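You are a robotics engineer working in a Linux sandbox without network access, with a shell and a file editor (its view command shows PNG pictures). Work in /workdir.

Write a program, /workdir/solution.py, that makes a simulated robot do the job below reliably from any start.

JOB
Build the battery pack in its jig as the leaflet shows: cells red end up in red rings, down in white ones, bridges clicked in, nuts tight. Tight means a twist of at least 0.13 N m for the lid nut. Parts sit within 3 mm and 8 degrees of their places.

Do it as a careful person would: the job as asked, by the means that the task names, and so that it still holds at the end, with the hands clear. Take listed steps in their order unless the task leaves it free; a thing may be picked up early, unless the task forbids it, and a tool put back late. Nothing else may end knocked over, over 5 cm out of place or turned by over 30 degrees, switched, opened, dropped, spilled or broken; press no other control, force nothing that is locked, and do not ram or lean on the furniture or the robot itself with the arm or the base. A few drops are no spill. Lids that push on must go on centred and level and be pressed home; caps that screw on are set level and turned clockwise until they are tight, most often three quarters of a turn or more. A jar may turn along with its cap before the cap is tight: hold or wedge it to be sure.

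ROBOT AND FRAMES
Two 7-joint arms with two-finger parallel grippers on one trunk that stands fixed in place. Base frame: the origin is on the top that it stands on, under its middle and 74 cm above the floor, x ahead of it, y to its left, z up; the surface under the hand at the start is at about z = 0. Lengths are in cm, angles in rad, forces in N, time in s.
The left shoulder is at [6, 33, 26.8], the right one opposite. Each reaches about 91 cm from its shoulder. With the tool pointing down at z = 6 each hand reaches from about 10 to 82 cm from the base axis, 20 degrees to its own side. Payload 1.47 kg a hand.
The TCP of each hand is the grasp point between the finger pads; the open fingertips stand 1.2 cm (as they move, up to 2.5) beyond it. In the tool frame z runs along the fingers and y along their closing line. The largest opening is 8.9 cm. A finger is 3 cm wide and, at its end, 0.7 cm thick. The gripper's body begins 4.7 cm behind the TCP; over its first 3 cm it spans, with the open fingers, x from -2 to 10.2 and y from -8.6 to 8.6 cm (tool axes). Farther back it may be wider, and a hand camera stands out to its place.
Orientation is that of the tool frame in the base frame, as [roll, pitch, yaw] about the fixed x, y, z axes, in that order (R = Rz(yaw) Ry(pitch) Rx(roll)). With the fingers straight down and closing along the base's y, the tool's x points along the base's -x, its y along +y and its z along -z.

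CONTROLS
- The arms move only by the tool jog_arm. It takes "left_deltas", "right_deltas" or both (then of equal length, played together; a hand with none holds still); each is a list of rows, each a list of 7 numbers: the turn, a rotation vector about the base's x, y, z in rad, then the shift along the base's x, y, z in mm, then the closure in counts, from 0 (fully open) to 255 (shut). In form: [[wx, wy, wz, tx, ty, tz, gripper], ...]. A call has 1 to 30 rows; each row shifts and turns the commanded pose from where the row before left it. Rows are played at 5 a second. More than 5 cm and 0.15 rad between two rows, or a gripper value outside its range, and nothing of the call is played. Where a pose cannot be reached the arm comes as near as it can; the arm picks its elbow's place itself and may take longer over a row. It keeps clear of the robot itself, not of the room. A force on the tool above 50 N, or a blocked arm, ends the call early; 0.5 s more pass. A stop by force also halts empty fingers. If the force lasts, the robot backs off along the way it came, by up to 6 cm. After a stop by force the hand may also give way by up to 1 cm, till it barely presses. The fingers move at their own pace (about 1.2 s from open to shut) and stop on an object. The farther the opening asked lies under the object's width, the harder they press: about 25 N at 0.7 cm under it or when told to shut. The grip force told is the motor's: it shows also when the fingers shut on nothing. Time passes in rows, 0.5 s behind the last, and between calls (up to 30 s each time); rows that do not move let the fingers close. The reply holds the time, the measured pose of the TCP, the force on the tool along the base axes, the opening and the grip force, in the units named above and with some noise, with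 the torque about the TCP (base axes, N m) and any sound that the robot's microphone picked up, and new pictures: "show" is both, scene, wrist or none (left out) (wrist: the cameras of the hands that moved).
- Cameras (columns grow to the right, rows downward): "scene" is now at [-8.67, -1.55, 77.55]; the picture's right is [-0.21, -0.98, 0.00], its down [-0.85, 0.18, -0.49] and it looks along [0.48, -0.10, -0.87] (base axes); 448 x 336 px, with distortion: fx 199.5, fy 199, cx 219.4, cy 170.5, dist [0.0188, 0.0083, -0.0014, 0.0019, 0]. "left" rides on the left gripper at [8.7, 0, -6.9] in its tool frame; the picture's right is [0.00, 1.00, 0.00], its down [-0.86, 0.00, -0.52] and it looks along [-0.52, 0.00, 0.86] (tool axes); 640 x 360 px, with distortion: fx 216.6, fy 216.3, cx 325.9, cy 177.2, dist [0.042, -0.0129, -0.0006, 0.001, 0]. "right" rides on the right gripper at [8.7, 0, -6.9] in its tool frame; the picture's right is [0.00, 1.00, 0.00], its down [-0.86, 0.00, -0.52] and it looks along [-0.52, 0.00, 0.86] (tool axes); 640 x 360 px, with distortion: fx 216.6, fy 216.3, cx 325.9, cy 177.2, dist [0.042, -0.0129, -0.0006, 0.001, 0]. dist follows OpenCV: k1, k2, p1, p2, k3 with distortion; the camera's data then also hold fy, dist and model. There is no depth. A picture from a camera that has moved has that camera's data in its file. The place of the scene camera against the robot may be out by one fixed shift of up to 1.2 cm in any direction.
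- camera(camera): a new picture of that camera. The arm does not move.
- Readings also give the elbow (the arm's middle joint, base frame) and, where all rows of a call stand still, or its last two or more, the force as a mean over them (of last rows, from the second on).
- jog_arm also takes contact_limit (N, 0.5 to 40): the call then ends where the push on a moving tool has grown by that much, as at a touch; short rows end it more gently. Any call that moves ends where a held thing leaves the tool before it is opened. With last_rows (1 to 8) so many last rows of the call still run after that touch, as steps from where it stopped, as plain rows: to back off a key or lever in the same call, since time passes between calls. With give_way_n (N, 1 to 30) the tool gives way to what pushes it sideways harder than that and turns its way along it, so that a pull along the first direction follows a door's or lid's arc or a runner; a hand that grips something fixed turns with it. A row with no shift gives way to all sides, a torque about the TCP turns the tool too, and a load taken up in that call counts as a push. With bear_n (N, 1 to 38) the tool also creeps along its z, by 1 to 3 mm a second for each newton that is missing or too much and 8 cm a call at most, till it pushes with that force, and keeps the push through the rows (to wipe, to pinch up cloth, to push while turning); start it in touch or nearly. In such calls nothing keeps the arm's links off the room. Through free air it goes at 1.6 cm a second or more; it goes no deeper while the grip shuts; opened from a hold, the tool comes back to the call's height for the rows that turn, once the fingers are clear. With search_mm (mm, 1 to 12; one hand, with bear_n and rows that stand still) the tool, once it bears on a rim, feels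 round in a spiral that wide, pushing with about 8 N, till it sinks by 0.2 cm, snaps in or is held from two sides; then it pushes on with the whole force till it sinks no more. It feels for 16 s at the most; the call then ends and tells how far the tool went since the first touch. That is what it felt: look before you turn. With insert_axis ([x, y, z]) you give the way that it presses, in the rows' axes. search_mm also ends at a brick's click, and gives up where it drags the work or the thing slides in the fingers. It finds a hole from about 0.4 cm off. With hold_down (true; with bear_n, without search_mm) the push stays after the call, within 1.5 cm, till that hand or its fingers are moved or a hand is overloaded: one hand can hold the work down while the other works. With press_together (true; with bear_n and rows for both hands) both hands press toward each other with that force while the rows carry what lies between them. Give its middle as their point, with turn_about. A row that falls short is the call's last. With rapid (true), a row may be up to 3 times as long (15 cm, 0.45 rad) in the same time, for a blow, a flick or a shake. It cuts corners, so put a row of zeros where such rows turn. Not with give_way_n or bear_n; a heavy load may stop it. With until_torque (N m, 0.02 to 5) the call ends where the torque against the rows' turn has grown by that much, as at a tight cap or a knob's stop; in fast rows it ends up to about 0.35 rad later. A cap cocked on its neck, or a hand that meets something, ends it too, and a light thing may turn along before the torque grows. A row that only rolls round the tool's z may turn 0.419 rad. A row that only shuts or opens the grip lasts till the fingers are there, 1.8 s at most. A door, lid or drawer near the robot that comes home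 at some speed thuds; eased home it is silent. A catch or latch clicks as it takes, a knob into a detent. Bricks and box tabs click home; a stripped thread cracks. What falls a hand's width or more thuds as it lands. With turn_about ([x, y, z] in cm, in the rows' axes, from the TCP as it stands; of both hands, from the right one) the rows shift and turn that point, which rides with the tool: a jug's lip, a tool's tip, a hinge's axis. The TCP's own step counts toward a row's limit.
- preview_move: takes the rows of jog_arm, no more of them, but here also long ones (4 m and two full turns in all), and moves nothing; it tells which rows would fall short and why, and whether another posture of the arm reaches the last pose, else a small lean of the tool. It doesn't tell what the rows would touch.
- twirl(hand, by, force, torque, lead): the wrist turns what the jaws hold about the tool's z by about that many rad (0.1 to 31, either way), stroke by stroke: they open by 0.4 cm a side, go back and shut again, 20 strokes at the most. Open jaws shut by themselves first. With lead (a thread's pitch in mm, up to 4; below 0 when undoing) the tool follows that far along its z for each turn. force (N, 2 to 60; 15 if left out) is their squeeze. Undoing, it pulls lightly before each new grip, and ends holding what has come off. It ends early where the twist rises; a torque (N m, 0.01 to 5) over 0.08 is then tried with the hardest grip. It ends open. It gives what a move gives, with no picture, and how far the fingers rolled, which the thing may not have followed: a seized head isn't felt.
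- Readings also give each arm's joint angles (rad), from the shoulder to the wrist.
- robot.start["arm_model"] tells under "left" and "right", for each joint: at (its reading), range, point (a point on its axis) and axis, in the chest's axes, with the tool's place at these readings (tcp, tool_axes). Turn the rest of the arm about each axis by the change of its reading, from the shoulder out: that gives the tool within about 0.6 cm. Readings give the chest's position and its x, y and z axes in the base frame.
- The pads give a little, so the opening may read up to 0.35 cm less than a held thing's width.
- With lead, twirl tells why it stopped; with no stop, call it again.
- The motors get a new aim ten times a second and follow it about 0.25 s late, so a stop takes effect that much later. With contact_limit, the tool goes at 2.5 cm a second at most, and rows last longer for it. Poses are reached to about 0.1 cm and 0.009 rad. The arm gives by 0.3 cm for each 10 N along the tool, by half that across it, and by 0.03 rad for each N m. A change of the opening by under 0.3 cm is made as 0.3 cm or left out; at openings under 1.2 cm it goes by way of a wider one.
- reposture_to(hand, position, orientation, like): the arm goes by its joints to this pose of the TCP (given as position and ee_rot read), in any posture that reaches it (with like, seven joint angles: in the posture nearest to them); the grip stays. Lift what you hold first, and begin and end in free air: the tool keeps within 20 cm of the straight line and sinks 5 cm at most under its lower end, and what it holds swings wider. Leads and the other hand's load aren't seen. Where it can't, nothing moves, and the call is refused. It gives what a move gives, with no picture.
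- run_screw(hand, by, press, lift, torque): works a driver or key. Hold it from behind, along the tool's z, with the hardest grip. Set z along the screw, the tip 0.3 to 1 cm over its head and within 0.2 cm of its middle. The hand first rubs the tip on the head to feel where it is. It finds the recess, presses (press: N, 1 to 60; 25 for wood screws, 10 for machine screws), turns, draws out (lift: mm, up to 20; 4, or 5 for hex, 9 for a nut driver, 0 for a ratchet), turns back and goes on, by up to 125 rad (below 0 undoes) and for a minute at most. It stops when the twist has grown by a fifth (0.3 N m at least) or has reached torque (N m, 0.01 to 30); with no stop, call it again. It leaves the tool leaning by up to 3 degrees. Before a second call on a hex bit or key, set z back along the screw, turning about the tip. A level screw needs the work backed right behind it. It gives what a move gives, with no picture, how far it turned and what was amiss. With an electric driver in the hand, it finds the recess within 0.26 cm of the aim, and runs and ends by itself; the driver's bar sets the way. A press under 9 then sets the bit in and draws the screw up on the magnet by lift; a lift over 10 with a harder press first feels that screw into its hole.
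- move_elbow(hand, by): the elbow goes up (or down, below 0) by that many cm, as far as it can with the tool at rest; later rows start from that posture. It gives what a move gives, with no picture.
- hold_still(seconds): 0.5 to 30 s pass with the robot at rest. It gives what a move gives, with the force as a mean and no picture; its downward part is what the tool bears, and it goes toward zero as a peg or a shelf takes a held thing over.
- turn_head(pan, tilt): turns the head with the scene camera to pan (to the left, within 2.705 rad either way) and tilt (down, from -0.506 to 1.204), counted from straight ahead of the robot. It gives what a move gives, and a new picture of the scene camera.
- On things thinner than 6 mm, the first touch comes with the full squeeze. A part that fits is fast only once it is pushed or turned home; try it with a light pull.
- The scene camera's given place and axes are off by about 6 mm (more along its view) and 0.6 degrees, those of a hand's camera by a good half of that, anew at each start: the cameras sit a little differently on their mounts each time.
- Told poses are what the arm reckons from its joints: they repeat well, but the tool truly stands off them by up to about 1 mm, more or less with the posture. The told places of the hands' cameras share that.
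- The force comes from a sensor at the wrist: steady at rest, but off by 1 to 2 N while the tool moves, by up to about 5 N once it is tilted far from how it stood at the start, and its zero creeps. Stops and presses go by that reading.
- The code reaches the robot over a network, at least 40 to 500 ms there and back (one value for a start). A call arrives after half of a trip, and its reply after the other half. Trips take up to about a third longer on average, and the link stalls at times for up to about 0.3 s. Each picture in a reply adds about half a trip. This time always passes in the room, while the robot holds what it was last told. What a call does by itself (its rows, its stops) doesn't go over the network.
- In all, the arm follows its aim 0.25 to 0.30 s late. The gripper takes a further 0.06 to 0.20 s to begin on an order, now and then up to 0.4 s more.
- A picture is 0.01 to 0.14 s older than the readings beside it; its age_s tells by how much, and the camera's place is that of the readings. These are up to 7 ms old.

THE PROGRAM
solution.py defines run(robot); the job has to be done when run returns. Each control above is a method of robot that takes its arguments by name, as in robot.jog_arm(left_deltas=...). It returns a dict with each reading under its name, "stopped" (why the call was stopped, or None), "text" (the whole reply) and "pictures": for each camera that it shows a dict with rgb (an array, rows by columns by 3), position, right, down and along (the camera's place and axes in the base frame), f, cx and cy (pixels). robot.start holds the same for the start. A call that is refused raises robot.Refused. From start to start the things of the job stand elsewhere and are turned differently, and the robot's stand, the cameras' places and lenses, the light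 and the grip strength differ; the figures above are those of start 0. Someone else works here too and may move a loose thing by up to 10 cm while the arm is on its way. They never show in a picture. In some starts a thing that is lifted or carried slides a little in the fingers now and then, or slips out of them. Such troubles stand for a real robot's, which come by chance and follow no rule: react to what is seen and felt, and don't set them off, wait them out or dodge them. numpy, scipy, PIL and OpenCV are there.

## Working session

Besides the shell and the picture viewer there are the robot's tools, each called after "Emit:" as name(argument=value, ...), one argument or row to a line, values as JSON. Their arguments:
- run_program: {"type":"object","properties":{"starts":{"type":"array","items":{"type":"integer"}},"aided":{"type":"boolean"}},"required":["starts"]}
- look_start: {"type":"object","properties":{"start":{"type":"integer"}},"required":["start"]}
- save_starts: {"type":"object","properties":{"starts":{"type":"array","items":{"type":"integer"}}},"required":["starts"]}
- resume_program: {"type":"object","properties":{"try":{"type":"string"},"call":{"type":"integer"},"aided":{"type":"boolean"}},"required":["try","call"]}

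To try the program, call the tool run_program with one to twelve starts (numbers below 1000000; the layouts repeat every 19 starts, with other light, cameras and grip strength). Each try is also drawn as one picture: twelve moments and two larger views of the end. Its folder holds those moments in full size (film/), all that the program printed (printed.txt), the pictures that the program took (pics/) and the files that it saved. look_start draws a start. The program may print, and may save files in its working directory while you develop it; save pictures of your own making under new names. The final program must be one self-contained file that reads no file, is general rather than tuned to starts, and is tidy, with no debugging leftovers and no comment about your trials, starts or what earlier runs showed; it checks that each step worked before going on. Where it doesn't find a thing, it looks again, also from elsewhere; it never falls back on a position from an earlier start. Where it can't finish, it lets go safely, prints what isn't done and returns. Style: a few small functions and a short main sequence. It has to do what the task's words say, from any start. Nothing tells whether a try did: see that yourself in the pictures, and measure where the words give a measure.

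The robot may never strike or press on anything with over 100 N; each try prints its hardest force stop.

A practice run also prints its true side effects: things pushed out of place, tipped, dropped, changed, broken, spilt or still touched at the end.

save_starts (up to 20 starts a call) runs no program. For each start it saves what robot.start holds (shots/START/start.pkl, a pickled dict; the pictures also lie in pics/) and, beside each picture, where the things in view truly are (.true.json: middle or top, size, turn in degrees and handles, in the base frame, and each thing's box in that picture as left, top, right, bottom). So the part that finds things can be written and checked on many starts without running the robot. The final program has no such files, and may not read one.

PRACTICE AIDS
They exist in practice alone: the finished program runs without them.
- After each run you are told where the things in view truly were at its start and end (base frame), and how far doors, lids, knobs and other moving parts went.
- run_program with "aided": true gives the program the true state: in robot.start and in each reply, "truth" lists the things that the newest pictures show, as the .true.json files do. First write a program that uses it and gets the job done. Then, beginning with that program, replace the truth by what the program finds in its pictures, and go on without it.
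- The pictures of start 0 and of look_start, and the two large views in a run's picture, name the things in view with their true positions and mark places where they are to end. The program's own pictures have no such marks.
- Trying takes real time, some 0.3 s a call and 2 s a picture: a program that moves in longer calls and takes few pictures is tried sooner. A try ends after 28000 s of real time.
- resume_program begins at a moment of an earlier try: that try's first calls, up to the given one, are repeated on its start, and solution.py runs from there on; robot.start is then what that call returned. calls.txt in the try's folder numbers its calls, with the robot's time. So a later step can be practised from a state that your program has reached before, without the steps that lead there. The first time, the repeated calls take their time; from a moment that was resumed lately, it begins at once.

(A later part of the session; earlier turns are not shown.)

```bash
cd /workdir && cat src/60_finding.py src/70_planning.py
```

```text
# ---------------------------------------------------------------- finding things

SURE = 0.3                       # the least merit of a fit that counts


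def stencil(solids, yaw):
    """A filter that answers to the outline of some solids from above, at a turn."""
    dims = np.array([solid[1:6] for solid in solids])
    reach = int((norm(abs(dims[:, :2]) + dims[:, 2:4]).max() + 1) / GRAIN)
    spots = np.mgrid[-reach:reach + 1, -reach:reach + 1].transpose(1, 2, 0) * GRAIN @ rot(Z * yaw)[:2, :2]
    beyond = np.min([beyond_outline(spots[..., 0] - x, spots[..., 1] - y, *size) for x, y, *size in dims], 0)
    inside, round_it = beyond < 0, (beyond > 0.3) & (beyond < 1)
    return (inside / inside.sum() - 0.7 * round_it / round_it.sum()).astype("f4")


def guesses(bench, views, kind, count, middle, reach, ceiling=0):
    """Rough poses at which the views show a kind's colours, for each way it can lie on what is under the ceiling."""
    spots = np.mgrid[-reach[0]:reach[0]:GRAIN, -reach[1]:reach[1]:GRAIN, 0:1][..., 0].transpose(1, 2, 0)
    spots += middle
    on_table = (bench.ground(spots) < 2) & (spots[..., 0] > -4)
    overhang = np.ones([int(1.3 * kind.shape.high[0] / GRAIN)] * 2)
    spots[..., 2] = cv2.dilate(np.where(on_table, bench.floor(ceiling)(spots), 0), overhang)
    layers = {colour: [view.unexplained(colour) for view in views] for colour in set(sum(kind.keys, []))}

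    @functools.cache
    def heat(colour, height):
        total = sum(cv2.remap(layer, view.project(spots + Z * height).astype("f4"), None, cv2.INTER_LINEAR)
                    for view, layer in zip(views, layers[colour]))
        return total[..., 0] / (total[..., 1] + 0.3) * on_table

    found = []
    for rest, colours in zip(kind.rests, kind.keys):
        keys = [[solid for solid in kind.shape.placed(rest) if solid[0] == colour] for colour in colours]
        heats = [heat(colour, round(max(high - 0.2, low) if high - low < 2.5 else (low + high) / 2, 1))
                 for (colour, *_, low, high), *_ in keys]
        half_x, half_y = keys[0][0][3:5]
        yaws = np.arange(12 if abs(half_x - half_y) > 0.1 else 1) * np.pi / 12
        scores = np.array([np.mean([cv2.filter2D(layer, -1, stencil(key, yaw)) for key, layer in zip(keys, heats)], 0)
                           for yaw in yaws])
        for _ in range(count):
            turn, row, column = np.unravel_index(scores.argmax(), scores.shape)
            found.append((scores.max(), shift(spots[row, column]) @ spin(yaws[turn]) @ rest))
            scores[:, norm(spots - spots[row, column]) < 0.5 + max(half_x, half_y) * 0.6] = 0
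    return [frame for score, frame in found if score > 0.15]


def find_pack(bench, view):
    """Finds the lower holder by its rings, which are all bright in red light. Tells whether it did."""
    holder = lower_holder(["unknown"] * 6)
    spots = np.mgrid[-4:4.1:0.2, -3:3.1:0.2].transpose(1, 2, 0)
    radii = norm(spots[:, :, None] - POCKETS).min(2)
    pattern = (np.exp(-((radii - 1.12) / 0.25) ** 2) + 0.4 * (radii < 0.45)).astype("f4")
    spots = np.mgrid[-30:30:0.2, -20:20:0.2, RING_TOP:2][..., 0].transpose(1, 2, 0)
    matches = []
    for yaw in np.arange(-0.6, 0.61, 0.1):
        frame = bench.pack @ spin(yaw)
        scores = cv2.matchTemplate(view.colour_at(view.project(apply(frame, spots)))[..., 0], pattern,
                                   cv2.TM_CCOEFF_NORMED)
        row, column = np.unravel_index(scores.argmax(), scores.shape)
        matches.append((scores.max(), frame @ shift(spots[row + 20, column + 15] * [1, 1, 0])))
    score, frame = max(matches, key=lambda match: match[0])
    if score > 0.3:
        bench.jig = bench.pack = fit(holder, [view], frame, (0.3, 0.3, 0, 0, 0, 0.1), (3, 2))[0]
    return score > 0.3


def ring_colours(views, pack):
    """The colour of each pocket's ring."""
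    rings = apply(pack, [circle(24) * 1.12 + [x, y, RING_TOP] for x, y in POCKETS])
    redness = np.median([tone(view.colour_at(view.project(rings)))[..., 0] for view in views], (0, 2))
    return ["red" if value > 0.27 else "white" for value in redness]


def calibrate(bench, arm, views):
    """Finds how the camera sits on the hand, and the pack's exact pose, from views all round. Tells if it did."""
    def place(numbers):
        mount = arm.mount @ pose(rot(numbers[3:6]), numbers[:3])
        return bench.pack @ shift([*numbers[6:8], 0]) @ spin(numbers[8]), [view.told @ mount for view in views]

    for view in views:
        view.scene = []
    for solids, reaches in (((), (10, 5)), (bench.stack.solids, (3, 2, 2))):
        shape = Shape(PLATE_TOP, *solids, ground="mat")
        numbers, support = adjust(shape, views, place, [0.4] * 3 + [0.006] * 3 + [0.5, 0.5, 0.03], reaches)
        bench.jig = bench.pack = place(numbers)[0]
        arm.mount = arm.mount @ pose(rot(numbers[3:6]), numbers[:3])
    return support > 0.5


def best_views(views, shape, frame, count=3):
    """The few views that show most of a posed shape, from as near as can be."""
    points = apply(frame, shape.skin(1.0))
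    worth = [view.sees(points, 0).mean() / norm(view.camera[:3, 3] - frame[:3, 3]) for view in views]
    return [views[index] for index in np.argsort(worth)[::-1][:count] if worth[index] > 0.005]


def settled(bench, kind, frame):
    """The pose in which a part comes to rest if it is laid level where it is, the nearest way up."""
    turn, middle = frame[:3, :3], apply(frame, kind.shape.middle)
    ups = [rest[2, :3] for rest in kind.rests] + [unit(turn[2] * [1, 1, 0])] * (kind in (CELLS, NUTS))
    up = turn @ max(ups, key=lambda up: up @ turn[2])
    turn = rot(unit(np.cross(up, Z)) * angle(up, Z)) @ turn
    points = kind.shape.skin(0.2) - kind.shape.middle
    lowest = (points @ turn[2]).min()
    points = points[points @ turn[2] < max(0, lowest + 0.9)]
    floor = bench.floor(middle[2] + lowest + kind.shape.radius * np.sin(angle(up, Z)) + 0.6)
    for step in (0.1, 0.03, 0.01):
        tips = Rotation.from_rotvec(np.vstack([0 * Z, circle(12) * step])).as_matrix()
        for _ in range(8):
            offsets = points @ (tips @ turn).swapaxes(1, 2)
            heights = (floor(offsets + middle) - offsets[..., 2]).max(1) + 0.3 * step * (np.arange(13) > 0)
            turn, middle[2] = tips[heights.argmin()] @ turn, heights.min()
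            if not heights.argmin():
                break
    return pose(turn, middle - turn @ kind.shape.middle)


def underneath(bench, kind, frame):
    """The height of each point of a posed part, and the heights of the floor close round it."""
    points = apply(frame, kind.shape.skin(0.3))
    return points[:, 2:], bench.floor(points[:, 2].min() + 2)(points[:, None] + circle(6) * 0.4)


def uneven(bench, kind, frame):
    """Whether there is a step or a thing under a posed part, so that it may lie at any slant."""
    return np.ptp(underneath(bench, kind, frame)[1]) > 0.1


def supported(bench, kind, frame):
    """The pose moved up or down, if need be, so that the part neither floats nor sinks into what bears it."""
    heights, floors = underneath(bench, kind, frame)
    return raised(frame, np.clip(0, (floors - heights).min(1).max(), (floors - heights).max()))


def best(fits):
    return max(fits, key=lambda result: result[0])


def slanted(bench, views, kind, frame, reach):
    """Fits a part at any slant. Gives a merit, less a little for that freedom, and its pose."""
    frame = fit(kind.shape, views, frame, (0.4, 0.4, 0.4, 0.25, 0.25, 0.2), (reach, reach // 2 + 1))[0]
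    frame, support = fit(kind.shape, views, supported(bench, kind, frame), (0.3, 0.3, 0.05, 0.1, 0.1, 0.1), (3, 2))
    return support * colouring(kind.shape, views, frame) - 0.1, frame


def examine(bench, views, kind, frame, reach):
    """Fits a part within reach pixels of a pose, at rest on the table if it may be. Gives a merit and its pose."""
    views, support = best_views(views, kind.shape, frame), 0.0
    for reaches in ((reach, reach // 2 + 1), (2, 2)) * bool(views):
        frame, support = fit(kind.shape, views, settled(bench, kind, frame), (0.6, 0.6, 0, 0, 0, 0.25), reaches)
    merit = support * colouring(kind.shape, views, frame)
    if 0.08 < merit < (0.75 if uneven(bench, kind, frame) else 0.4):
        return best([(merit, frame), slanted(bench, views, kind, frame, reach)])
    return merit, frame


def relocate(bench, part):
    """The merit and the pose of a part in its newest view. Earlier views help to tell a slant."""
    kind, newest = part.kind, [part.views[-1]]
    merit, frame = examine(bench, newest, kind, part.frame, 8)
    if merit < 0.75:
        lowest = apply(part.frame, kind.shape.skin(1.0))[:, 2].min()
        starts = guesses(bench, newest, kind, 1, part.middle, (5, 5), lowest + 0.6)
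        merit, frame = best([(merit + 0.05, frame), *(examine(bench, newest, kind, start, 8) for start in starts)])
    if merit < (0.85 if uneven(bench, kind, frame) or angle(frame[2, :3], part.frame[2, :3]) > 0.3 else 0.45):
        views, middle = best_views(part.views, kind.shape, frame), apply(frame, kind.shape.middle)
        starts = [part.frame, *(nudged(frame, np.r_[0 * Z, tip], middle) for tip in circle(6) * 0.5)]
        fits = [examine(bench, views, kind, frame, 6), *(slanted(bench, views, kind, start, 6) for start in starts)]
        if best(fits)[0] > merit / 2:
            frame, support = fit(kind.shape, newest, best(fits)[1], (0.3, 0.3, 0, 0, 0, 0.03), (5, 3, 2))
            merit = max(merit, support * colouring(kind.shape, newest, frame))
    return merit, frame


def adopt(bench, views, kind, starts):
    """Adds to the bench the missing parts of a kind that the views show near the given poses."""
    for view in views:
        view.scene = bench.bodies()
    fitted = [examine(bench, views, kind, frame, 6) for frame in starts]
    for merit, frame in sorted(fitted, key=lambda result: -result[0]):
        core = apply(frame, kind.shape.middles[:1])
        apart = all(shape.distance(apply(inv(other), core)) > 0.1 for shape, other in bench.bodies()[1:])
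        doubts = sum(norm(part.middle - apply(frame, kind.shape.middle)) < 1.5 for part in bench.lost)
        if bench.missing(kind) and merit > SURE + min(0.1 * doubts, 0.3) and apart:
            bench.parts.append(Part(kind, frame, views))


def spot(bench, views):
    """Adds to the bench all the missing parts that the views show. One that was lost may lie on top of things."""
    if bench.missing(CELLS):
        adopt(bench, views, CELLS, [bench.jig @ shift([*cup, 0]) @ rest for cup in CUPS for rest in CELLS.rests[:2]])
    for kind in KINDS:
        if bench.missing(kind):
            for view in views:
                view.scene = bench.bodies()
            count, middle = bench.missing(kind) + (kind is NUTS), apply(bench.jig, (0, -9, 0))
            adopt(bench, views, kind, [frame for ceiling in ((0, 3, CRUISE) if bench.lost else (0,))
                                       for frame in guesses(bench, views, kind, count, middle, (28, 50), ceiling)])


def search(bench, kinds):
    """Looks all over the table, until no part of these kinds is missing."""
    places = [(-20, -14, np.pi), (-26, 3, 0), (0, -20, np.pi), (0, 7, 0), (26, 3, 0), (20, -14, np.pi), (-42, -6, 0)]
    sights = ((apply(bench.jig, (x, y, 0)), 30, yaw) for x, y, yaw in places if any(map(bench.missing, kinds)))
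    views = []
    for view in glimpses(bench, sights):
        views.append(view)
        spot(bench, views[-3:])
    if any(map(bench.missing, kinds)):
        del bench.lost[:-1]


def survey(bench):
    """Finds the pack, calibrates both hand cameras on it and finds the parts. Gives the rings' colours."""
    for step in ((0, 0, 0), (-14, 0, 0), (14, 0, 0), (0, 10, 0)):
        view = look(bench, bench.arms[1:], apply(bench.jig, step), 40, 0)
        if find_pack(bench, view):
            break
    else:
        raise Trouble("the lower holder was not found")
    bench.stack, views = lower_holder(ring_colours([view], bench.pack)), []
    for arm in bench.arms[::-1]:
        side = arm.outward
        for distance in (27, 33):
            own = [look(bench, [arm], apply(bench.jig, (side * x, y, 0)), distance, side * yaw)
                   for x, y, yaw in ((-8, 0, 0), (-2, -7, np.pi / 2), (-8, -2, np.pi))]
            if calibrate(bench, arm, own):
                break
        views += own
    colours = ring_colours(views, bench.pack)
    bench.stack = lower_holder(colours)
    spot(bench, views)
    search(bench, KINDS)
    return colours


# ---------------------------------------------------------------- choosing grasps

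WIDE, NARROW = 1.1, 0.5          # by how much the fingers open round a part to take it, and to let it go

Move = collections.namedtuple("Move", "cost arm part turn grasp goal")


def crowding(bench, tool, width, play, obstacles):
    """The cost of how near the hand comes to the table and the obstacles: inf where it would touch."""
    tips = np.mgrid[-1.5:1.6:0.5, -1:2:2, 1:2].reshape(3, -1).T * [1, (width + play) / 2 + 0.7, tip_reach(width)]
    points = apply(tool, np.vstack([gripper(width).corners, tips]))
    room = (points[:, 2] - bench.ground(points)).min()
    if room > 0.12:
        points = apply(inv(tool), obstacles)
        points = points[(points[:, 2] < 3.5) & (norm(points[:, :2]) < 12)]
        room = min(room, gripper(round(width + play, 1)).distance(points))
    return 2.5 * np.exp(-room / 0.25) if room > 0.12 else np.inf


def leaning(tools):
    """The cost of each tool pose's lean from straight down."""
    return np.where(tools[:, 2, 2] < -0.25, 4 * (1 + tools[:, 2, 2]), np.inf)


def efforts(bench, arms, tools, width, play, obstacles):
    """For each arm and tool pose, the cost of getting there and the wrist's angle."""
    costs, wrists = np.tile(leaning(tools), (len(arms), 1)), np.zeros((len(arms), len(tools)))
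    for index in np.flatnonzero(np.isfinite(costs[0])):
        costs[:, index] += crowding(bench, tools[index], width, play, obstacles)
    free = np.isfinite(costs[0])
    for row, arm in enumerate(arms if free.any() else ()):
        over = np.array([aloft(bench, arm, tool) for tool in tools[free]])
        strain, wrist = (found.reshape(2, -1) for found in strains(bench, arm, np.vstack([tools[free], over])))
        costs[row, free] += strain.mean(0)
        wrists[row, free] = wrist[0]
    return costs, wrists


def plan(bench, parts, goals, grasps):
    """The easiest move that carries one of the parts to one of the goals by one of the grasps, or None."""
    moves = [Move(np.inf, *[None] * 5)]
    obstacles = {part: bench.obstacles(part) for part in parts}
    for grasp, part in itertools.product(grasps, parts):
        starts, ends = part.frame @ part.kind.turns @ grasp.frame, goals @ grasp.frame
        if grasp.cost + leaning(starts).min() + leaning(ends).min() >= moves[-1].cost - 1:
            continue
        takes, before = efforts(bench, bench.arms, starts, grasp.width, WIDE, obstacles[part])
        if np.isfinite(takes).any():
            puts, after = efforts(bench, bench.arms, ends, grasp.width, NARROW, obstacles[part])
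            takes += [[arm.parked] + 0.15 * abs(wrists - arm.joints[0, 6]) for arm, wrists in zip(bench.arms, before)]
            costs = grasp.cost + takes[..., None] + puts[:, None] + 0.2 * abs(before[..., None] - after[:, None])
            side, turn, goal = np.unravel_index(costs.argmin(), costs.shape)
            if costs.min() < moves[-1].cost:
                moves.append(Move(costs.min(), bench.arms[side], part, part.kind.turns[turn], grasp, goals[goal]))
    return moves[-1] if len(moves) > 1 else None


def berths(bench, kind, rest, without=None):
    """Poses, turned every way, at a few free and flat places where a part can be set down."""
    radius = norm(apply(rest, kind.shape.corners)[:, :2] - apply(rest, kind.shape.middle)[:2]).max()
    spots = apply(bench.jig, np.mgrid[-27:28:3, -18:10:1.5, 0:1].reshape(3, -1).T)
    heights = bench.ground(spots[:, None] + np.vstack([circle(24) * (radius + 0.6), circle(24) * radius / 2]))
    room = cKDTree(bench.obstacles(without)[:, :2]).query(spots[:, :2])[0]
    worth = np.minimum(room, radius + 7) - 0.12 * norm(spots[:, :2] - [30, 0]) - np.maximum(22 - spots[:, 0], 0)
    worth[(np.ptp(heights, axis=1) > 0) | (room < radius + 0.6)] = -np.inf
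    found = []
    for _ in range(3):
        best = worth.argmax()
        place = [*spots[best, :2], heights[best, 0]]
        found += [shift(place) @ turn @ shift(apply(rest, kind.shape.middle) * [-1, -1, 0]) @ rest
                  for turn in SPINS[::2] if np.isfinite(worth[best])]
        worth[norm(spots - spots[best]) < 9] = -np.inf
    return np.array(found).reshape(-1, 4, 4)


def meeting(bench, giver, given, taken):
    """The cost and the pose of a part at which two hands can hold it in the air by these two grasps."""
    across = unit(given[:3, 2] - taken[:3, 2])
    down = unit(np.cross(np.cross(across, given[:3, 2] + taken[:3, 2] - 0.01 * given[:3, 0]), across))
    basis = np.array([np.cross(across, down), across, down]) * [[giver.outward], [-giver.outward], [-1]]
    frames = np.array([pose(rot(Z * yaw) @ rot(Y * roll) @ basis, (ahead, 0, 27))
                       for yaw in (0, -0.4, 0.4) for roll in np.arange(-3, 3, 0.5) for ahead in (34, 44)])
    costs, postures = 0, []
    for arm, grasp in ((giver, given), (giver.other, taken)):
        joints, reached = arm.chain.postures(frames @ grasp)
        costs += np.where(reached, arm.chain.strain(joints, bench.surroundings(arm, arm.other.rest)), np.inf)
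        postures.append(arm.chain.balls(joints))
    room = np.minimum(gaps(postures[0][:, :18], postures[1]), gaps(postures[0], postures[1][:, :18]))
    costs[room < MARGIN + 0.5] = np.inf
    return costs.min(), frames[costs.argmin()]


def plan_handover(bench, part, rest):
    """A move that carries a part into the air, and the grasp by which the other hand can set it down so."""
    kind, obstacles, takes, plans = part.kind, bench.obstacles(part), [], []
    for grasp in kind.grasps:
        costs = efforts(bench, bench.arms, part.frame @ kind.turns @ grasp.frame, grasp.width, WIDE, obstacles)[0]
        takes += [Move(grasp.cost + row.min(), arm, part, kind.turns[row.argmin()], grasp, None)
                  for arm, row in zip(bench.arms, costs) if np.isfinite(row.min())]
    upright = [grasp for grasp in kind.grasps if (rest @ grasp.frame)[2, 2] < -0.99 and grasp.cost < 2.5]
    pairs = itertools.product(takes, upright, kind.turns[::max(1, len(kind.turns) // 8)])
    for take, grasp, turn in sorted(pairs, key=lambda pair: pair[0].cost + pair[1].cost):
        between = inv(take.grasp.frame) @ turn @ grasp.frame
        points = apply(between, gripper(round(grasp.width + WIDE, 1)).skin(0.6))
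        room = gripper(round(take.grasp.width + NARROW, 1)).distance(points)
        if room > 0.35 and len(plans) < 10:
            cost, frame = meeting(bench, take.arm, take.grasp.frame, turn @ grasp.frame)
            if np.isfinite(cost):
                plans.append((take._replace(cost=take.cost + grasp.cost + cost + 1 / room, goal=frame),
                              grasp._replace(frame=turn @ grasp.frame)))
    return min(plans, key=lambda choice: choice[0].cost, default=(None, None))
```

```bash
cd /workdir && cat src/80_handling.py src/90_building.py
```

```text
# ---------------------------------------------------------------- taking and setting down

def backed(tool, distance=1.5):
    return tool @ shift(-Z * distance)


def aim(arm, goal):
    """Brings the tool to a pose nearby as exactly as the arm can."""
    for _ in range(3):
        if not near(arm.tool, goal, 0.07, 0.01):
            check(arm.glide(goal))


def refresh(bench, arm, part):
    """Fits a part anew to the hand's picture, unless it is hidden. Tells whether it still lies about as was thought."""
    view, kind, old = picture(bench, arm), part.kind, part.frame
    bench.lose(part)
    for seen in part.views:
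        seen.scene = bench.bodies()
    sights = apply(old, kind.shape.skin(1.0)) - view.camera[:3, 3]
    if np.mean(view.depth(unit(sights), view.scene) < norm(sights) - 1) < 0.6:
        merit, frame = relocate(bench, part)
        if merit < SURE + 0.05:
            raise Trouble(f"the {kind.name} is not where it was")
        part.frame = frame
    bench.parts.append(bench.lost.pop())
    return near(part.frame, old, 1.2, 0.2)


def grip(arm, kind, frame, width):
    """Shuts the fingers on a part at a pose and makes sure that they hold it."""
    stopped = arm.set_width(0)
    if stopped or abs(arm.width - width) > 0.4:
        arm.set_width(max(width, arm.width) + NARROW)
        raise Trouble(f"the fingers missed the {kind.name}")
    arm.load, arm.source = Part(kind, inv(arm.tool) @ frame), frame


def take(bench, move):
    """Looks closely at the move's part and takes it. Tells whether it did; if not, the move needs a new plan."""
    arm, part, grasp = move.arm, move.part, move.grasp
    park(bench, arm.other)
    arm.aim_width(grasp.width + WIDE)
    travel(bench, arm, raised(backed(part.frame @ move.turn @ grasp.frame), 4.5), show="wrist")
    if not refresh(bench, arm, part):
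        return False
    tool = part.frame @ move.turn @ grasp.frame
    if np.isinf(crowding(bench, raised(tool, 0.05), grasp.width, WIDE - 0.2, bench.obstacles(part))):
        return False
    aim(arm, raised(backed(tool), 4.5))
    bench.lose(part)
    arm.shunned.append(tool)
    check(arm.glide(backed(tool), tool, pace=0.5, contact_limit=6))
    grip(arm, part.kind, part.frame @ move.turn, grasp.width)
    arm.shunned.pop()
    bench.lost.pop()
    check(arm.glide(raised(arm.tool, 2), pace=0.7))
    return True


def inspect(bench, arm):
    """Finds from the hand's picture how its part lies in the fingers, where it may have slid. Gives the view."""
    view, kind, held = picture(bench, arm), arm.load.kind, arm.held
    spread = np.r_[np.maximum((0.07, 0.15, 0.07), 0.4 * abs(arm.tool[2, :3])), 0.01, 0.03, 0.015]
    fits = [fit(kind.shape, [view], raised(held, -slide), spread, (8, 4, 2), arm.tool[:3, :3])
            for slide in (0, 0.7, 1.4, 2.1)]
    frame, support = max(fits, key=lambda result: result[1] - 0.08 * offset(result[0], held)[0])
    if arm.width < 0.6 or support < 0.3:
        raise Trouble(f"the {kind.name} is not in the hand as it was")
    slide = (apply(held, kind.shape.middle) - apply(frame, kind.shape.middle))[2]
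    arm.load.frame = inv(arm.tool) @ raised(frame, slide * (abs(slide) < 0.45))
    view.scene.append((kind.shape, frame))
    return view


def let_go(arm):
    """Opens the fingers a little and draws them off the part."""
    arm.load = None
    check(arm.set_width(arm.width + NARROW))
    check(arm.glide(backed(arm.tool), raised(backed(arm.tool), 5), pace=1.5, show="wrist"))


def set_down(bench, arm, goals):
    """Sets the held part down at the easiest of some poses."""
    kind, grasp = arm.load.kind, inv(arm.load.frame)
    tools = np.array([raised(goal @ grasp, 0.3) for goal in goals]).reshape(-1, 4, 4)
    costs, wrists = efforts(bench, [arm], tools, round(arm.width, 1), NARROW, bench.obstacles())
    costs += 0.2 * abs(wrists - arm.joints[0, 6])
    if np.isinf(costs.min(initial=np.inf)):
        raise Trouble(f"there is no place to set the {kind.name} down")
    tool = tools[costs.argmin()]
    travel(bench, arm, raised(tool, 2.5))
    arm.glide(raised(tool, -0.9), pace=0.2, contact_limit=4)
    bench.parts.append(Part(kind, goals[costs.argmin()]))
    let_go(arm)


def hand_over(bench, move, grasp):
    """Passes the part that the move's arm holds to the other hand."""
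    giver, taker = move.arm, move.arm.other
    travel(bench, giver, move.goal @ move.grasp.frame, show="wrist")
    inspect(bench, giver)
    tool = giver.held @ grasp.frame
    taker.aim_width(grasp.width + WIDE)
    travel(bench, taker, backed(tool, 14))
    check(taker.glide(backed(tool, 3), pace=2))
    aim(taker, backed(tool, 3))
    check(taker.glide(tool, pace=0.4, contact_limit=6))
    grip(taker, giver.load.kind, giver.held, grasp.width)
    giver.load = None
    check(giver.set_width(giver.width + NARROW))
    check(giver.glide(backed(giver.tool, 14), pace=1.5))
    park(bench, giver)


def relay(bench, parts, rest):
    """Moves one of the parts to where it lies free and the right way up, or else at least free."""
    part = min(parts, key=lambda part: angle(part.frame[2, :3], rest[2, :3]))
    kind = part.kind
    move, grasp = plan(bench, [part], berths(bench, kind, rest, part), kind.grasps), None
    if not move:
        move, grasp = plan_handover(bench, part, rest)
    if not move:
        rest = grounded(kind.shape, pose(part.frame[:3, :3]))
        move = plan(bench, [part], berths(bench, kind, rest, part), kind.grasps)
    if not move:
        bench.lose(part)
        raise Trouble(f"there is no way to take the {kind.name}")
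    if take(bench, move):
        if grasp:
            hand_over(bench, move, grasp)
        set_down(bench, move.arm.other if grasp else move.arm, berths(bench, kind, rest))


def recover(bench):
    """After a trouble, sets down what a hand still holds and lifts both hands clear."""
    for arm in sorted(bench.arms, key=lambda arm: arm.load is not None):
        if arm.load:
            arm.call("hold_still", seconds=1.5)
        if arm.load and arm.width > 0.6:
            rest = max(arm.load.kind.rests, key=lambda rest: rest[2, :3] @ arm.held[2, :3])
            set_down(bench, arm, [*berths(bench, arm.load.kind, rest), arm.source])
        if arm.load:
            bench.lost.append(Part(arm.load.kind, arm.held))
        arm.load = None
        if not arm.parked:
            check(arm.glide(backed(arm.tool), aloft(bench, arm, backed(arm.tool))))


# ---------------------------------------------------------------- building the pack

TIGHT = 0.17                     # N m, with a margin over the 0.13 that the job asks for
RUN_ON = 14                      # rad; leaves a nut just short of the lid, which a single tight nut would lever up
NUT_SEATS = [shift([x, 0, 10]) for x in ENDS]


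def locate_pack(bench, view):
    """Fits the pack anew to a view, since it has some play in the jig."""
    view.scene = view.scene[2:]
    pack, support = fit(bench.stack, [view], bench.pack, (0.2, 0.2, 0, 0, 0, 0.01), (5, 3, 2))
    if support > 0.4:
        bench.pack = pack


def line_up(bench, arm, seat):
    """Measures the held part and the pack from one picture, and brings the part right over its seat."""
    kind = arm.load.kind
    over = aloft(bench, arm, bench.pack @ seat @ inv(arm.load.frame))
    aside = over[:3, 1] * np.sign(over[:3, 1] @ [-1, 0.1, 0]) * 7 * (kind.shape.radius > 5)
    travel(bench, arm, shift(aside) @ over, show="wrist")
    locate_pack(bench, inspect(bench, arm))
    tool = bench.pack @ seat @ inv(arm.load.frame)
    check(arm.glide(aloft(bench, arm, tool)))
    check(arm.glide(raised(tool, kind.rim + 0.8), contact_limit=10))
    aim(arm, raised(tool, kind.rim + 0.8))


def above_seat(bench, arm, seat):
    middle = arm.load.kind.shape.middle
    return (apply(arm.held, middle) - apply(bench.pack @ seat, middle))[2]


def lower(bench, arm, seat, force):
    """Lowers the held part until it touches. Gives its height over its seat."""
    stopped = arm.glide(raised(arm.tool, -above_seat(bench, arm, seat) - 0.5), pace=0.2, contact_limit=force)
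    if stopped and "force on the tool changed" not in stopped:
        raise Trouble(stopped)
    return above_seat(bench, arm, seat)


def bear(arm, force, steps=(np.zeros(6),) * 6, **options):
    """Presses straight down. Tells whether a search found its hole."""
    stopped = arm.play(steps, bear_n=force, insert_axis=[0, 0, -1], **options) or ""
    if "left the tool" in stopped:
        raise Trouble(stopped)
    return "it sank" in stopped


def lead_in(bench, arm, seat, force=9, height=0.55):
    """Leads the held part to within a height of its seat under a light press, feeling for the way if it catches."""
    for options in ({}, dict(search_mm=5)):
        if lower(bench, arm, seat, 0.7 * force) < height:
            return True
        sank = bear(arm, force, **options)
        if sank or above_seat(bench, arm, seat) < height:
            return True
    return False


def click_home(bench, arm, seat):
    """Brings a bridge's pins into their holes and presses until it snaps."""
    if not lead_in(bench, arm, seat, height=0.33):
        return False
    for force, options in ((22, {}), (12, dict(search_mm=5)), (28, {})):
        if "snap" not in arm.heard:
            bear(arm, force, **options)
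    return True


def load_borne(arm):
    """The downward pull on the hand at rest."""
    arm.call("hold_still", seconds=0.6)
    return -arm.read("mean force")[2]


def twirl(arm, by):
    """Turns the nut between the fingers clockwise. Tells whether it got tight."""
    arm.load = None
    arm.aim_width(NUTS.grasps[0].width + WIDE)
    stopped = arm.call("twirl", hand=arm.side, by=by, lead=0.7, torque=TIGHT)["stopped"] or ""
    if "nothing" in stopped:
        raise Trouble(stopped)
    return "rose to the torque" in stopped


def holds_fast(arm, free):
    """Whether the held part resists a light pull. The pull grows by steps, until it is felt or the part comes away."""
    step, start = np.r_[0, 0, 0, 0.15 * Z], arm.tool
    for _ in range(15):
        check(arm.play([step]))
        if load_borne(arm) > free + 1:
            check(arm.play([-step]))
            return True
        if (arm.tool - start)[2, 3] > 0.9:
            break
    return False


def screw_on(bench, arm, seat):
    """Starts a nut on its rod under a light press, tries it with a light pull and runs it most of the way down."""
    free = load_borne(arm)
    if lead_in(bench, arm, seat, 4, 0.5):
        room = int((2.9 + arm.outward * arm.joints[0, 6]) / 0.3)
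        step = np.r_[arm.tool[:3, 2] * 0.3, 0, 0, 0]
        bear(arm, 4, [-step] * (7 - room) + [step] * 7 + [0 * step], give_way_n=3,
             turn_about=(arm.held - arm.tool)[:3, 3].tolist())
    if not holds_fast(arm, free):
        return False
    twirl(arm, RUN_ON)
    return True


def reach_into(bench, kind, seat, grasp, play):
    """Brings a hand over a part that stands in its seat. Gives the arm and its pose at the grasp."""
    move = plan(bench, [Part(kind, bench.pack @ seat)], bench.pack @ seat @ kind.turns, [grasp])
    if not move:
        raise Trouble(f"the {kind.name} cannot be reached in its seat")
    arm, tool = move.arm, inv(bench.pack) @ move.goal @ grasp.frame
    park(bench, arm.other)
    arm.aim_width(grasp.width + play)
    travel(bench, arm, raised(bench.pack @ tool, 3), show="wrist")
    locate_pack(bench, picture(bench, arm))
    aim(arm, raised(bench.pack @ tool, 2))
    return arm, bench.pack @ tool


def press_in(bench, seat):
    """Presses on a bridge that seems to stand in its seat. Tells whether it is right down after that."""
    grasp = Grasp(0, pose(DOWN, Z * (BRIDGE.high[2] + tip_reach(0) + 0.3)), 0.0)
    arm, tool = reach_into(bench, BRIDGES, seat, grasp, 0)
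    arm.glide(raised(tool, -0.5), pace=0.2, contact_limit=4)
    bear(arm, 28)
    height = (arm.tool - tool)[2, 3] + 0.3
    let_go(arm)
    if height >= 0.15:
        bench.parts.append(Part(BRIDGES, raised(bench.pack @ seat, 0.4)))
    return height < 0.15


def reach_nut(bench, seat, height):
    """Puts open fingers round a nut that stands so high over its seat. Gives the arm."""
    grasp = NUTS.grasps[0]
    arm, tool = reach_into(bench, NUTS, seat, grasp._replace(frame=raised(grasp.frame, height)), WIDE)
    check(arm.glide(tool, pace=0.4, contact_limit=6))
    return arm


def try_nut(bench, seat):
    """Makes sure that a nut which is seen on its rod is on the thread, or else takes it off."""
    arm = reach_nut(bench, seat, 0.5)
    free = load_borne(arm)
    grip(arm, NUTS, raised(bench.pack @ seat, 0.6), NUTS.grasps[0].width)
    if not holds_fast(arm, free):
        raise Trouble("a nut lay loose on its rod")
    let_go(arm)
    return True


def tighten(bench, seat):
    """Turns a nut that is on its rod until it is tight. Tells whether it got so."""
    arm = reach_nut(bench, seat, 0.15)
    tight = any(twirl(arm, 20) for _ in range(4))
    let_go(arm)
    return tight


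def seated(bench, views, kind, seat):
    """Whether the views show a part of the kind in its seat."""
    place = bench.pack @ seat
    frame, support = fit(kind.shape, views, place, (0.15, 0.15, 0.15, 0.02, 0.02, 0.03), (5, 3, 2))
    return support * colouring(kind.shape, views, frame) > SURE and offset(frame, place)[0] < 0.5


def regain(bench, kind, seat):
    """Looks for a part that has gone missing. Tells whether it is in its seat."""
    targets = [part.middle * [1, 1, 0] for part in bench.lost[-1:]] + [(bench.pack @ seat)[:3, 3]]
    views = list(glimpses(bench, itertools.product(targets, [22], (0, np.pi))))
    secure = {BRIDGES: press_in, NUTS: try_nut}.get(kind)
    if seated(bench, views[-2:], kind, seat) and (not secure or secure(bench, seat)):
        return True
    spot(bench, views)
    search(bench, [kind])
    return False


def attempt(bench, kind, seat):
    """Takes one step toward having a part of the kind in its seat. Tells whether it is there."""
    if bench.missing(kind) and regain(bench, kind, seat):
        return True
    if not bench.loose(kind):
        raise Trouble(f"no {kind.name} was found")
    parts = [part for part in bench.loose(kind) if norm((part.middle - bench.pack[:3, 3])[:2] / [4.2, 7]) < 1]
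    parts = parts or bench.loose(kind)
    level = [part for part in parts if kind is not NUTS or part.frame[2, 2] > 0.998]
    grasps = [grasp for grasp in kind.grasps
              if grasp.cost < (0.1 if kind is NUTS else 3) and (seat @ grasp.frame)[2, 2] < -0.8]
    move = plan(bench, level, bench.pack @ seat @ kind.turns, grasps)
    if not move or move.cost > 10 and not move.part.laid:
        relay(bench, parts, kind.rests[int(seat[2, 2] < 0)])
        return False
    turned = inv(bench.pack) @ move.goal
    if not take(bench, move):
        return False
    if abs(move.arm.width - move.grasp.width) > 0.13:
        raise Trouble(f"the {kind.name} lies askew in the fingers")
    home = {BRIDGES: click_home, NUTS: screw_on}.get(kind, lead_in)
    for _ in range(3):
        line_up(bench, move.arm, turned)
        move.arm.heard = ""
        if home(bench, move.arm, turned):
            let_go(move.arm)
            if kind is BRIDGES and move.arm.heard.rfind("snap") <= move.arm.heard.rfind("pop"):
                raise Trouble("a bridge did not click in")
            if not seated(bench, [picture(bench, move.arm)], kind, seat):
                raise Trouble(f"the {kind.name} is not seen in its place")
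            return True
    raise Trouble(f"the {kind.name} did not go into its place")


def insist(bench, trials, step, *arguments):
    """Repeats a step until it tells that it is done, clearing the hands after each trouble. Tells whether it did."""
    troubled = False
    for _ in range(trials):
        try:
            if troubled:
                recover(bench)
            troubled = False
            if step(bench, *arguments):
                return True
        except Trouble as trouble:
            troubled = True
            print(f"Trying again: {str(trouble).split(';')[0]}.")
    return False


def seats(colours):
    """Each step of the leaflet: a kind of part and its seat in the pack's frame."""
    cells = [(CELLS, shift([*pocket, 0.4]) @ CELLS.rests[colour != "red"]) for pocket, colour in zip(POCKETS, colours)]
    bridges = [(BRIDGES, shift([x, 0, 6.9]) @ spin(np.pi / 2)) for x, _ in POCKETS[:3]]
    nuts = [(NUTS, seat) for seat in NUT_SEATS]
    return [*cells, (UPPERS, raised(UP, 5.9)), *bridges, (BOARDS, raised(UP, 8.4)), (LIDS, raised(UP, 8.6)), *nuts]


def build(bench):
    """Goes through the leaflet's steps."""
    for kind, seat in seats(survey(bench)):
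        if not insist(bench, 14, attempt, kind, seat):
            raise Trouble(f"the {kind.name} could not be fitted")
        bench.stack = Shape(*bench.stack.solids, *kind.shape.placed(seat))
        bench.built.append(kind)
    for seat in NUT_SEATS[1], NUT_SEATS[0], NUT_SEATS[1]:
        if not insist(bench, 3, tighten, seat):
            raise Trouble("a nut did not get tight")


def withdraw(bench):
    """Sets down whatever is held and takes both hands out of the way."""
    recover(bench)
    for arm in bench.arms:
        park(bench, arm)
    return True


def run(robot):
    bench = Bench(robot)
    try:
        build(bench)
        print("The pack is built.")
    except Trouble as trouble:
        left = [kind.name for kind in KINDS if bench.built.count(kind) < kind.count]
        print(f"Stopped because {trouble}. Not done: {', '.join(left + ['tightening the nuts'])}.")
    insist(bench, 3, withdraw)
```

```bash
cd /workdir && ./build.sh >/dev/null; cat t45.py; echo ------; cat t23.py; echo ------; cat sim.py; echo -----; cat src/dev.py; cat build.sh
```

```text
"""t45 part/parts [kind..]: relocate() on all recorded close looks"""
from off import *
import sys,glob,re,time
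k,K=map(int,sys.argv[1].split('/')); kinds=sys.argv[2:]
L=[o for o in pickle.load(open('looks.pkl','rb')) if not kinds or o[2] in kinds]
odd=[o for o in L if 5<o[4]<175 or o[2]!='cell' and o[4]>5]; L=(odd+[o for o in L if not any(o is q for q in odd)][::5])[k::K]
E=collections.defaultdict(list)
for run,n,kn,tf,tt,p in L:
    st,b,v=state(run,n); kind=KN[kn]
    if not b.loose(kind): continue
    part=min(b.loose(kind),key=lambda q:norm(q.middle-p)); b.parts.remove(part)
    have=sorted(m for m in (int(re.search(r'v(\d+)\.',f)[1]) for f in glob.glob(f'runs/{run}/v*.pkl')) if 5<m<n)[-15:]
    for m in have:
        s2,_,v2=state(run,m)
        if any(norm(np.array(t['centre'])-p)<.25 for t in s2['truth'] if t['name']==NAMES[kind]): part.views.append(v2)
    part.views.append(v)
    for w in part.views: w.scene=b.bodies()
    t0=time.time(); m,f=relocate(b,part); t=np.degrees(angle(f[:3,2],Z)); d=norm(apply(f,kind.shape.middle)-p); E[kn].append((m,abs(t-tt),d,time.time()-t0))
    if m<.45 or abs(t-tt)>8 or d>.35: print(f'{run}:{n}',kn,'true',tt,'old',round(np.degrees(angle(part.frame[:3,2],Z))),'was',tf,f'now t{t:.0f} m{m:.2f} d{d:.2f} views',len(part.views))
for kn,e in E.items(): print(kn,len(e),'median',np.median(e,0),'90%',np.percentile(e,90,axis=0))
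------
"""offline planning test on the true layouts"""
from sim import *
import sys,time
KIND={'pack cell':CELLS,'upper cell hol':UPPERS,'contact bridge':BRIDGES,'protection boa':BOARDS,'pack lid':LIDS,'lid nut':NUTS}
def bench_of(n):
    b=Bench(Fake(n)); T=truth(n); L=[t for t in T if t[0].startswith('lower')][0][1]
    b.jig=b.pack=shift([*L[:2],.8])@spin(-np.pi/2); b.stack=lower_holder(['red','white']*3)
    for name,c,yaw,tl,_ in T:
        if name not in KIND: continue
        k=KIND[name]; r=UP if tl<60 else OVER if tl>120 else k.rests[2]
        f=shift(c)@spin(np.radians(yaw+90*(k is BRIDGES or (k is CELLS and tl==90))))@pose(r[:3,:3])@shift(-k.shape.middle)
        if k is NUTS and tl>20: f=shift(c)@pose(rot(Y*np.radians(tl)))@shift(-k.shape.middle)
        else: f=settled(b,k,f)
        b.parts.append(Part(k,f))
    return b
def lean(T): return round(np.degrees(angle(T[:3,2],-Z)))
def desc(m): return f"{m.arm.side[0]}{m.cost:.1f}"+(f"/g{m.grasp.cost:.1f}" if m.grasp.cost else '')+(f"<{lean(m.part.frame@m.turn@m.grasp.frame)},{lean(m.goal@m.grasp.frame)}>" if lean(m.part.frame@m.turn@m.grasp.frame)+lean(m.goal@m.grasp.frame) else '')
def go(n):
    b=bench_of(n); out=[]; t0=time.time(); b.arms[1].parked=True
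    for kind,seat in seats(['red','white']*3):
        for it in range(3):
            parts = [part for part in b.loose(kind) if kind is not NUTS or part.frame[2, 2] > 0.998]
            grasps = [grasp for grasp in kind.grasps if grasp.cost < (0.1 if kind is NUTS else 3) and (seat @ grasp.frame)[2, 2] < -0.8]
            m=plan(b,parts,b.pack@seat@kind.turns,grasps)
            if m:
                out.append(kind.name[:2]+':'+desc(m)); b.parts.remove(m.part); m.arm.parked=False; m.arm.other.parked=True; break
            rest=kind.rests[int(seat[2,2]<0)]; p=sorted(b.loose(kind), key=lambda part: angle(part.frame[2, :3], rest[2, :3]))[0]; B=berths(b,kind,rest,p); t1=time.time()
            m=plan(b,[p],B,kind.grasps)
            if m: out.append(f'[RELAY {kind.name} {p.middle.round()} {desc(m)} to {m.goal[:2,3].round()} {time.time()-t1:.0f}s]'); p.frame=m.goal; continue
            m,g=plan_handover(b,p,rest)
            if m: out.append(f'[HANDOVER {kind.name} {p.middle.round()} {desc(m)} g{g.cost:.1f} {time.time()-t1:.0f}s]'); p.frame=B[0]; continue
            out.append(f'[NONE {kind.name} {p.middle.round()} {len(B)}]'); b.parts.remove(p); break
        b.stack=Shape(*b.stack.solids,*kind.shape.placed(seat))
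    print(n,f'{time.time()-t0:.0f}s',*[o for o in out if len(sys.argv)>1 or not re.fullmatch(r'..:.[0-4]\.\d',o)],flush=True)
if __name__=='__main__':
    from multiprocessing import Pool
    Pool(2).map(go,[int(a) for a in sys.argv[1:]] or range(19),1)
------
"""kinematic stand-in robot for offline dry runs"""
from lib import *
import pickle,re
np.set_printoptions(precision=2,suppress=True,linewidth=200)
def truth(n):
    out=[];cur=None
    for l in open('/workdir/truth_all.txt'):
        if l.startswith('=='): cur=int(l.split()[2]); continue
        if cur==n:
            v=[float(x) for x in re.findall(r'-?\d+\.?\d*',l[17:])]; out.append((l[3:17].strip(),np.array(v[:3]),v[6],v[7],v[8:]))
    return out
class Fake:
    class Refused(Exception): pass
    def __init__(s,n):
        s.start=pickle.load(open(f'/workdir/shots/{n}/start.pkl','rb')); s.rd=dict(s.start); s.t=0; s.log=[]
        s.A={k:Arm(None,k,s.rd) for k in('left','right')}; s.q={k:a.joints for k,a in s.A.items()}; s.cmd={k:a.chain.tools(s.q[k])[0] for k,a in s.A.items()}; s.worst=0
    def out(s,stopped=None):
        o={}
        for k,a in s.A.items():
            T=a.chain.tools(s.q[k])[0]; o[k+'_position']=T[:3,3]; o[k+'_ee_rot']=Rotation.from_matrix(T[:3,:3]).as_euler('xyz'); o[k+'_joint angles']=s.q[k][0]
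        s.rd.update(o); return dict(o,stopped=stopped,clock=s.t,pictures=s.start['pictures'],text='',left_gripper_width=s.rd['left_gripper_width'],right_gripper_width=s.rd['right_gripper_width'])
    def jog_arm(s,left_deltas=None,right_deltas=None,**kw):
        k,rows=('left',left_deltas) if left_deltas else ('right',right_deltas); a=s.A[k]; o=s.A['left' if k=='right' else 'right']
        for r in rows:
            r=np.array(r); assert norm(r[:3])<=.15 and norm(r[3:6])<=50
            s.cmd[k]=pose(rot(r[:3])@s.cmd[k][:3,:3],s.cmd[k][:3,3]+r[3:6]/10); s.q[k]=a.chain.solve(s.cmd[k][None],s.q[k],3)[0]; s.t+=.2
            st=a.chain.strain(s.q[k],np.vstack([MAST,o.balls()]))[0]; s.worst=max(s.worst,st)
        s.rd[k+'_gripper_width']=max(0,OPEN*(1-r[6]/253.3)); s.t+=1; return s.out()
    def reposture_to(s,hand,position,orientation,like):
        s.q[hand]=np.array(like)[None]; s.cmd[hand]=s.A[hand].chain.tools(s.q[hand])[0]; s.t+=6; s.log.append('REPOST'); return s.out()
    def camera(s,camera): s.t+=1; return s.out()
-----


import pickle, time, traceback
np.set_printoptions(precision=2, suppress=True, linewidth=200)
DEV = dict(bench=None, n=0, skip_nuts=SKIP)
def log(*a):
    b = DEV['bench']
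    with open('log.txt', 'a') as f: print(f"{b.arms[0].readings['clock']:6.1f} #{DEV['n']}", *a, file=f)
NAMES = {CELLS: 'pack cell', UPPERS: 'upper cell holder', BRIDGES: 'contact bridge', BOARDS: 'protection board', LIDS: 'pack lid', NUTS: 'lid nut'}
def vs_truth(kind, frame):
    m = apply(frame, kind.shape.middle); T = DEV['bench'].arms[0].readings.get('truth') or []
    T = [t for t in T if t['name'] == NAMES[kind]]; s = f"{kind.name} {m} t{np.degrees(angle(frame[:3,2],Z)):.0f} y{np.degrees(heading(frame[:3,0])):.1f}"
    if T:
        t = min(T, key=lambda t: norm(m - t['centre'])); s += f" err {m - t['centre']} t{t['tilt']} y{t['yaw']}"
    return s
def wrap(name, after=None, before=None):
    f = globals()[name]
    def g(*a, **k):
        pre = before(*a, **k) if before else None
        try: r = f(*a, **k)
        except Trouble as e:
            log(name, 'TROUBLE', e); raise
        if after: after(r, pre, *a, **k)
        return r
    globals()[name] = g
_call = Arm.call
def call(self, control, **k):
    DEV['n'] += 1; r = _call(self, control, **k); h = [l for l in r['text'].splitlines() if l.startswith('heard') or 'since the first' in l]
    with open('replies.txt', 'a') as f: print(f"#{DEV['n']}", self.side, control, {a: (len(b) if 'deltas' in a else b) for a, b in k.items()}, r['text'], file=f)
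    if r.get('stopped') or h or control in ('reposture_to', 'twirl'):
        h += [l for l in r['text'].splitlines() if 'rolled' in l]
        log('   ', self.side, control, {a: b for a, b in k.items() if a in ('contact_limit', 'bear_n', 'search_mm')}, str(r.get('stopped'))[:70], *h, self.tool[:3, 3], 'F', self.read('ft_force'), 'w', self.width)
    return r
Arm.call = call
_init = Bench.__init__
def init(self, robot): _init(self, robot); DEV['bench'] = self
Bench.__init__ = init
def keep(view, _, bench, arm):
    st = dict(pic=arm.readings['pictures'][arm.side], mount=arm.mount, grey=view.grey, tool=arm.tool, width=arm.width, side=arm.side, jig=bench.jig, pack=bench.pack,
              stack=bench.stack and bench.stack.solids, parts=[(p.kind.name, p.frame) for p in bench.parts], load=arm.load and (arm.load.kind.name, arm.load.frame), truth=arm.readings.get('truth'))
    st['pic'] = dict(st['pic'], rgb=cv2.imencode('.jpg', st['pic']['rgb'], [1, 97, cv2.IMWRITE_JPEG_SAMPLING_FACTOR, cv2.IMWRITE_JPEG_SAMPLING_FACTOR_444])[1])
    pickle.dump(st, open(f"v{DEV['n']}.pkl", 'wb'))
wrap('picture', keep)
_fit, _col = fit, colouring
def fit(*a, **k):
    r = _fit(*a, **k); DEV['sup'] = DEV.get('sup', [])[-3:] + [round(r[1], 2)]; return r
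def colouring(*a, **k):
    DEV['col'] = _col(*a, **k); return DEV['col']
def lean(T): return round(np.degrees(angle(T[:3, 2], -Z)))
def desc(m): return m and f"{m.arm.side} cost {m.cost:.1f} g{m.grasp.cost:.1f} w{m.grasp.width} lean {lean(m.part.frame@m.turn@m.grasp.frame)},{lean(m.goal@m.grasp.frame)} yaw {np.degrees(heading((m.part.frame@m.turn@m.grasp.frame)[:3,0])):.0f},{np.degrees(heading((m.goal@m.grasp.frame)[:3,0])):.0f} from {m.part.middle}"
wrap('calibrate', lambda r, _, b, arm, v: log('calibrate', arm.side, r, b.pack[:2, 3], f'{np.degrees(heading(b.pack[:3,0])):.2f}', arm.mount[:3, 3], np.degrees(rotvec(arm.mount[:3, :3]))))
wrap('spot', lambda r, old, b, v: [log('spot', len(v), 'missing', [k.name for k in KINDS if b.missing(k)])] + [log('   new', vs_truth(p.kind, p.frame).split(' err')[0]) for p in b.parts if p not in old], lambda b, v: list(b.parts))
wrap('plan', lambda r, *a: log('plan', desc(r)))
wrap('plan_handover', lambda r, *a: log('plan_handover', desc(r[0])))
wrap('refresh', lambda r, old, b, arm, p: log('refresh', r, np.round(offset(old, p.frame), 2), DEV['sup'], vs_truth(p.kind, p.frame)), lambda b, arm, p: p.frame)
wrap('grip', lambda r, _, arm, *a: log('grip', arm.width))
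wrap('inspect', lambda r, old, b, arm: log('inspect', (arm.load.frame - old)[:3, 3], np.degrees(rotvec(arm.load.frame[:3, :3] @ old[:3, :3].T)), DEV['sup'], vs_truth(arm.load.kind, arm.held)), lambda b, arm: arm.load.frame)
wrap('line_up', lambda r, old, b, arm, seat: log('line_up pack', b.pack[:2, 3], f'{np.degrees(heading(b.pack[:3,0])):.2f}', DEV['sup'][-1], 'resid', (arm.held - b.pack @ seat)[:2, 3]), lambda b, arm, seat: b.pack)
wrap('lower', lambda r, *a: log(f'lower {r:.2f}'))
wrap('seated', lambda r, _, b, v, kind, seat: log('SEATED', r, DEV['sup'][-1], round(DEV['col'], 2), vs_truth(kind, b.pack @ seat)))
for name in ('set_down', 'hand_over', 'recover', 'search', 'press_in', 'tighten', 'regain', 'try_nut'): wrap(name, before=lambda *a, name=name: log(name))
wrap('attempt'); wrap('travel')
if DEV['skip_nuts']:
    _seats = seats
    def seats(c): return _seats(c)[:-2]
_run = run
def run(robot):
    t0 = time.time()
    try: _run(robot)
    except Exception: log(traceback.format_exc()); print(traceback.format_exc()[-600:])
    print('real', round(time.time() - t0), 'built', len(DEV['bench'].built))
wrap('load_borne', lambda r, *a: log(f'borne {r:.2f}'))
wrap('press_in', lambda r, *a: log('press_in', r))
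wrap('lead_in', lambda r, _, b, arm, seat, *a, **k: log('lead_in', r, f'{above_seat(b, arm, seat):.2f}', arm.read('ft_force')))

import os, re, random
START = int(re.search(r'start(\d+)', os.getcwd())[1]) if 'start' in os.getcwd() else 0
if 1000 <= START < 2000:
    RNG = random.Random(START); _play = Arm.play; DEV['drop'] = None; DEV['dropped'] = -1
    def arm_drop(r, _, arm, kind, *a):
        n = len(DEV['bench'].built)
        DEV['drop'] = RNG.randint(2, 26) if DEV['dropped'] != n and RNG.random() < (0.12 if kind is CELLS else 0.35 if kind is BRIDGES else 0.8) else None
    wrap('grip', arm_drop)
    def play(self, steps, show='none', **o):
        steps = list(steps)
        if self.load and DEV['drop'] is not None and not self.other.load:
            if o: DEV['drop'] = None
            elif DEV['drop'] < len(steps):
                k, DEV['drop'], DEV['dropped'] = DEV['drop'], None, len(DEV['bench'].built)
                if k: _play(self, steps[:k])
                log('CHAOS drop', self.load.kind.name, apply(self.held, self.load.kind.shape.middle))
                self.aim_width(self.width + 0.6); _play(self, (steps[k:] + [np.zeros(6)] * 3)[:3]); self.aim_width(0); _play(self, [np.zeros(6)] * 2)
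                return 'the held thing left the tool'
            else: DEV['drop'] -= len(steps)
        return _play(self, steps, show, **o)
    Arm.play = play
#!/bin/bash
cd /workdir
cat src/[0-9]*.py > lib.py
if [ "$1" = dev ]; then (cat lib.py; sed "s/skip_nuts=SKIP/skip_nuts=${2:-0}/" src/dev.py) > solution.py; elif [ "$1" = final ]; then cp lib.py solution.py; fi
python3 -m py_compile lib.py solution.py
```

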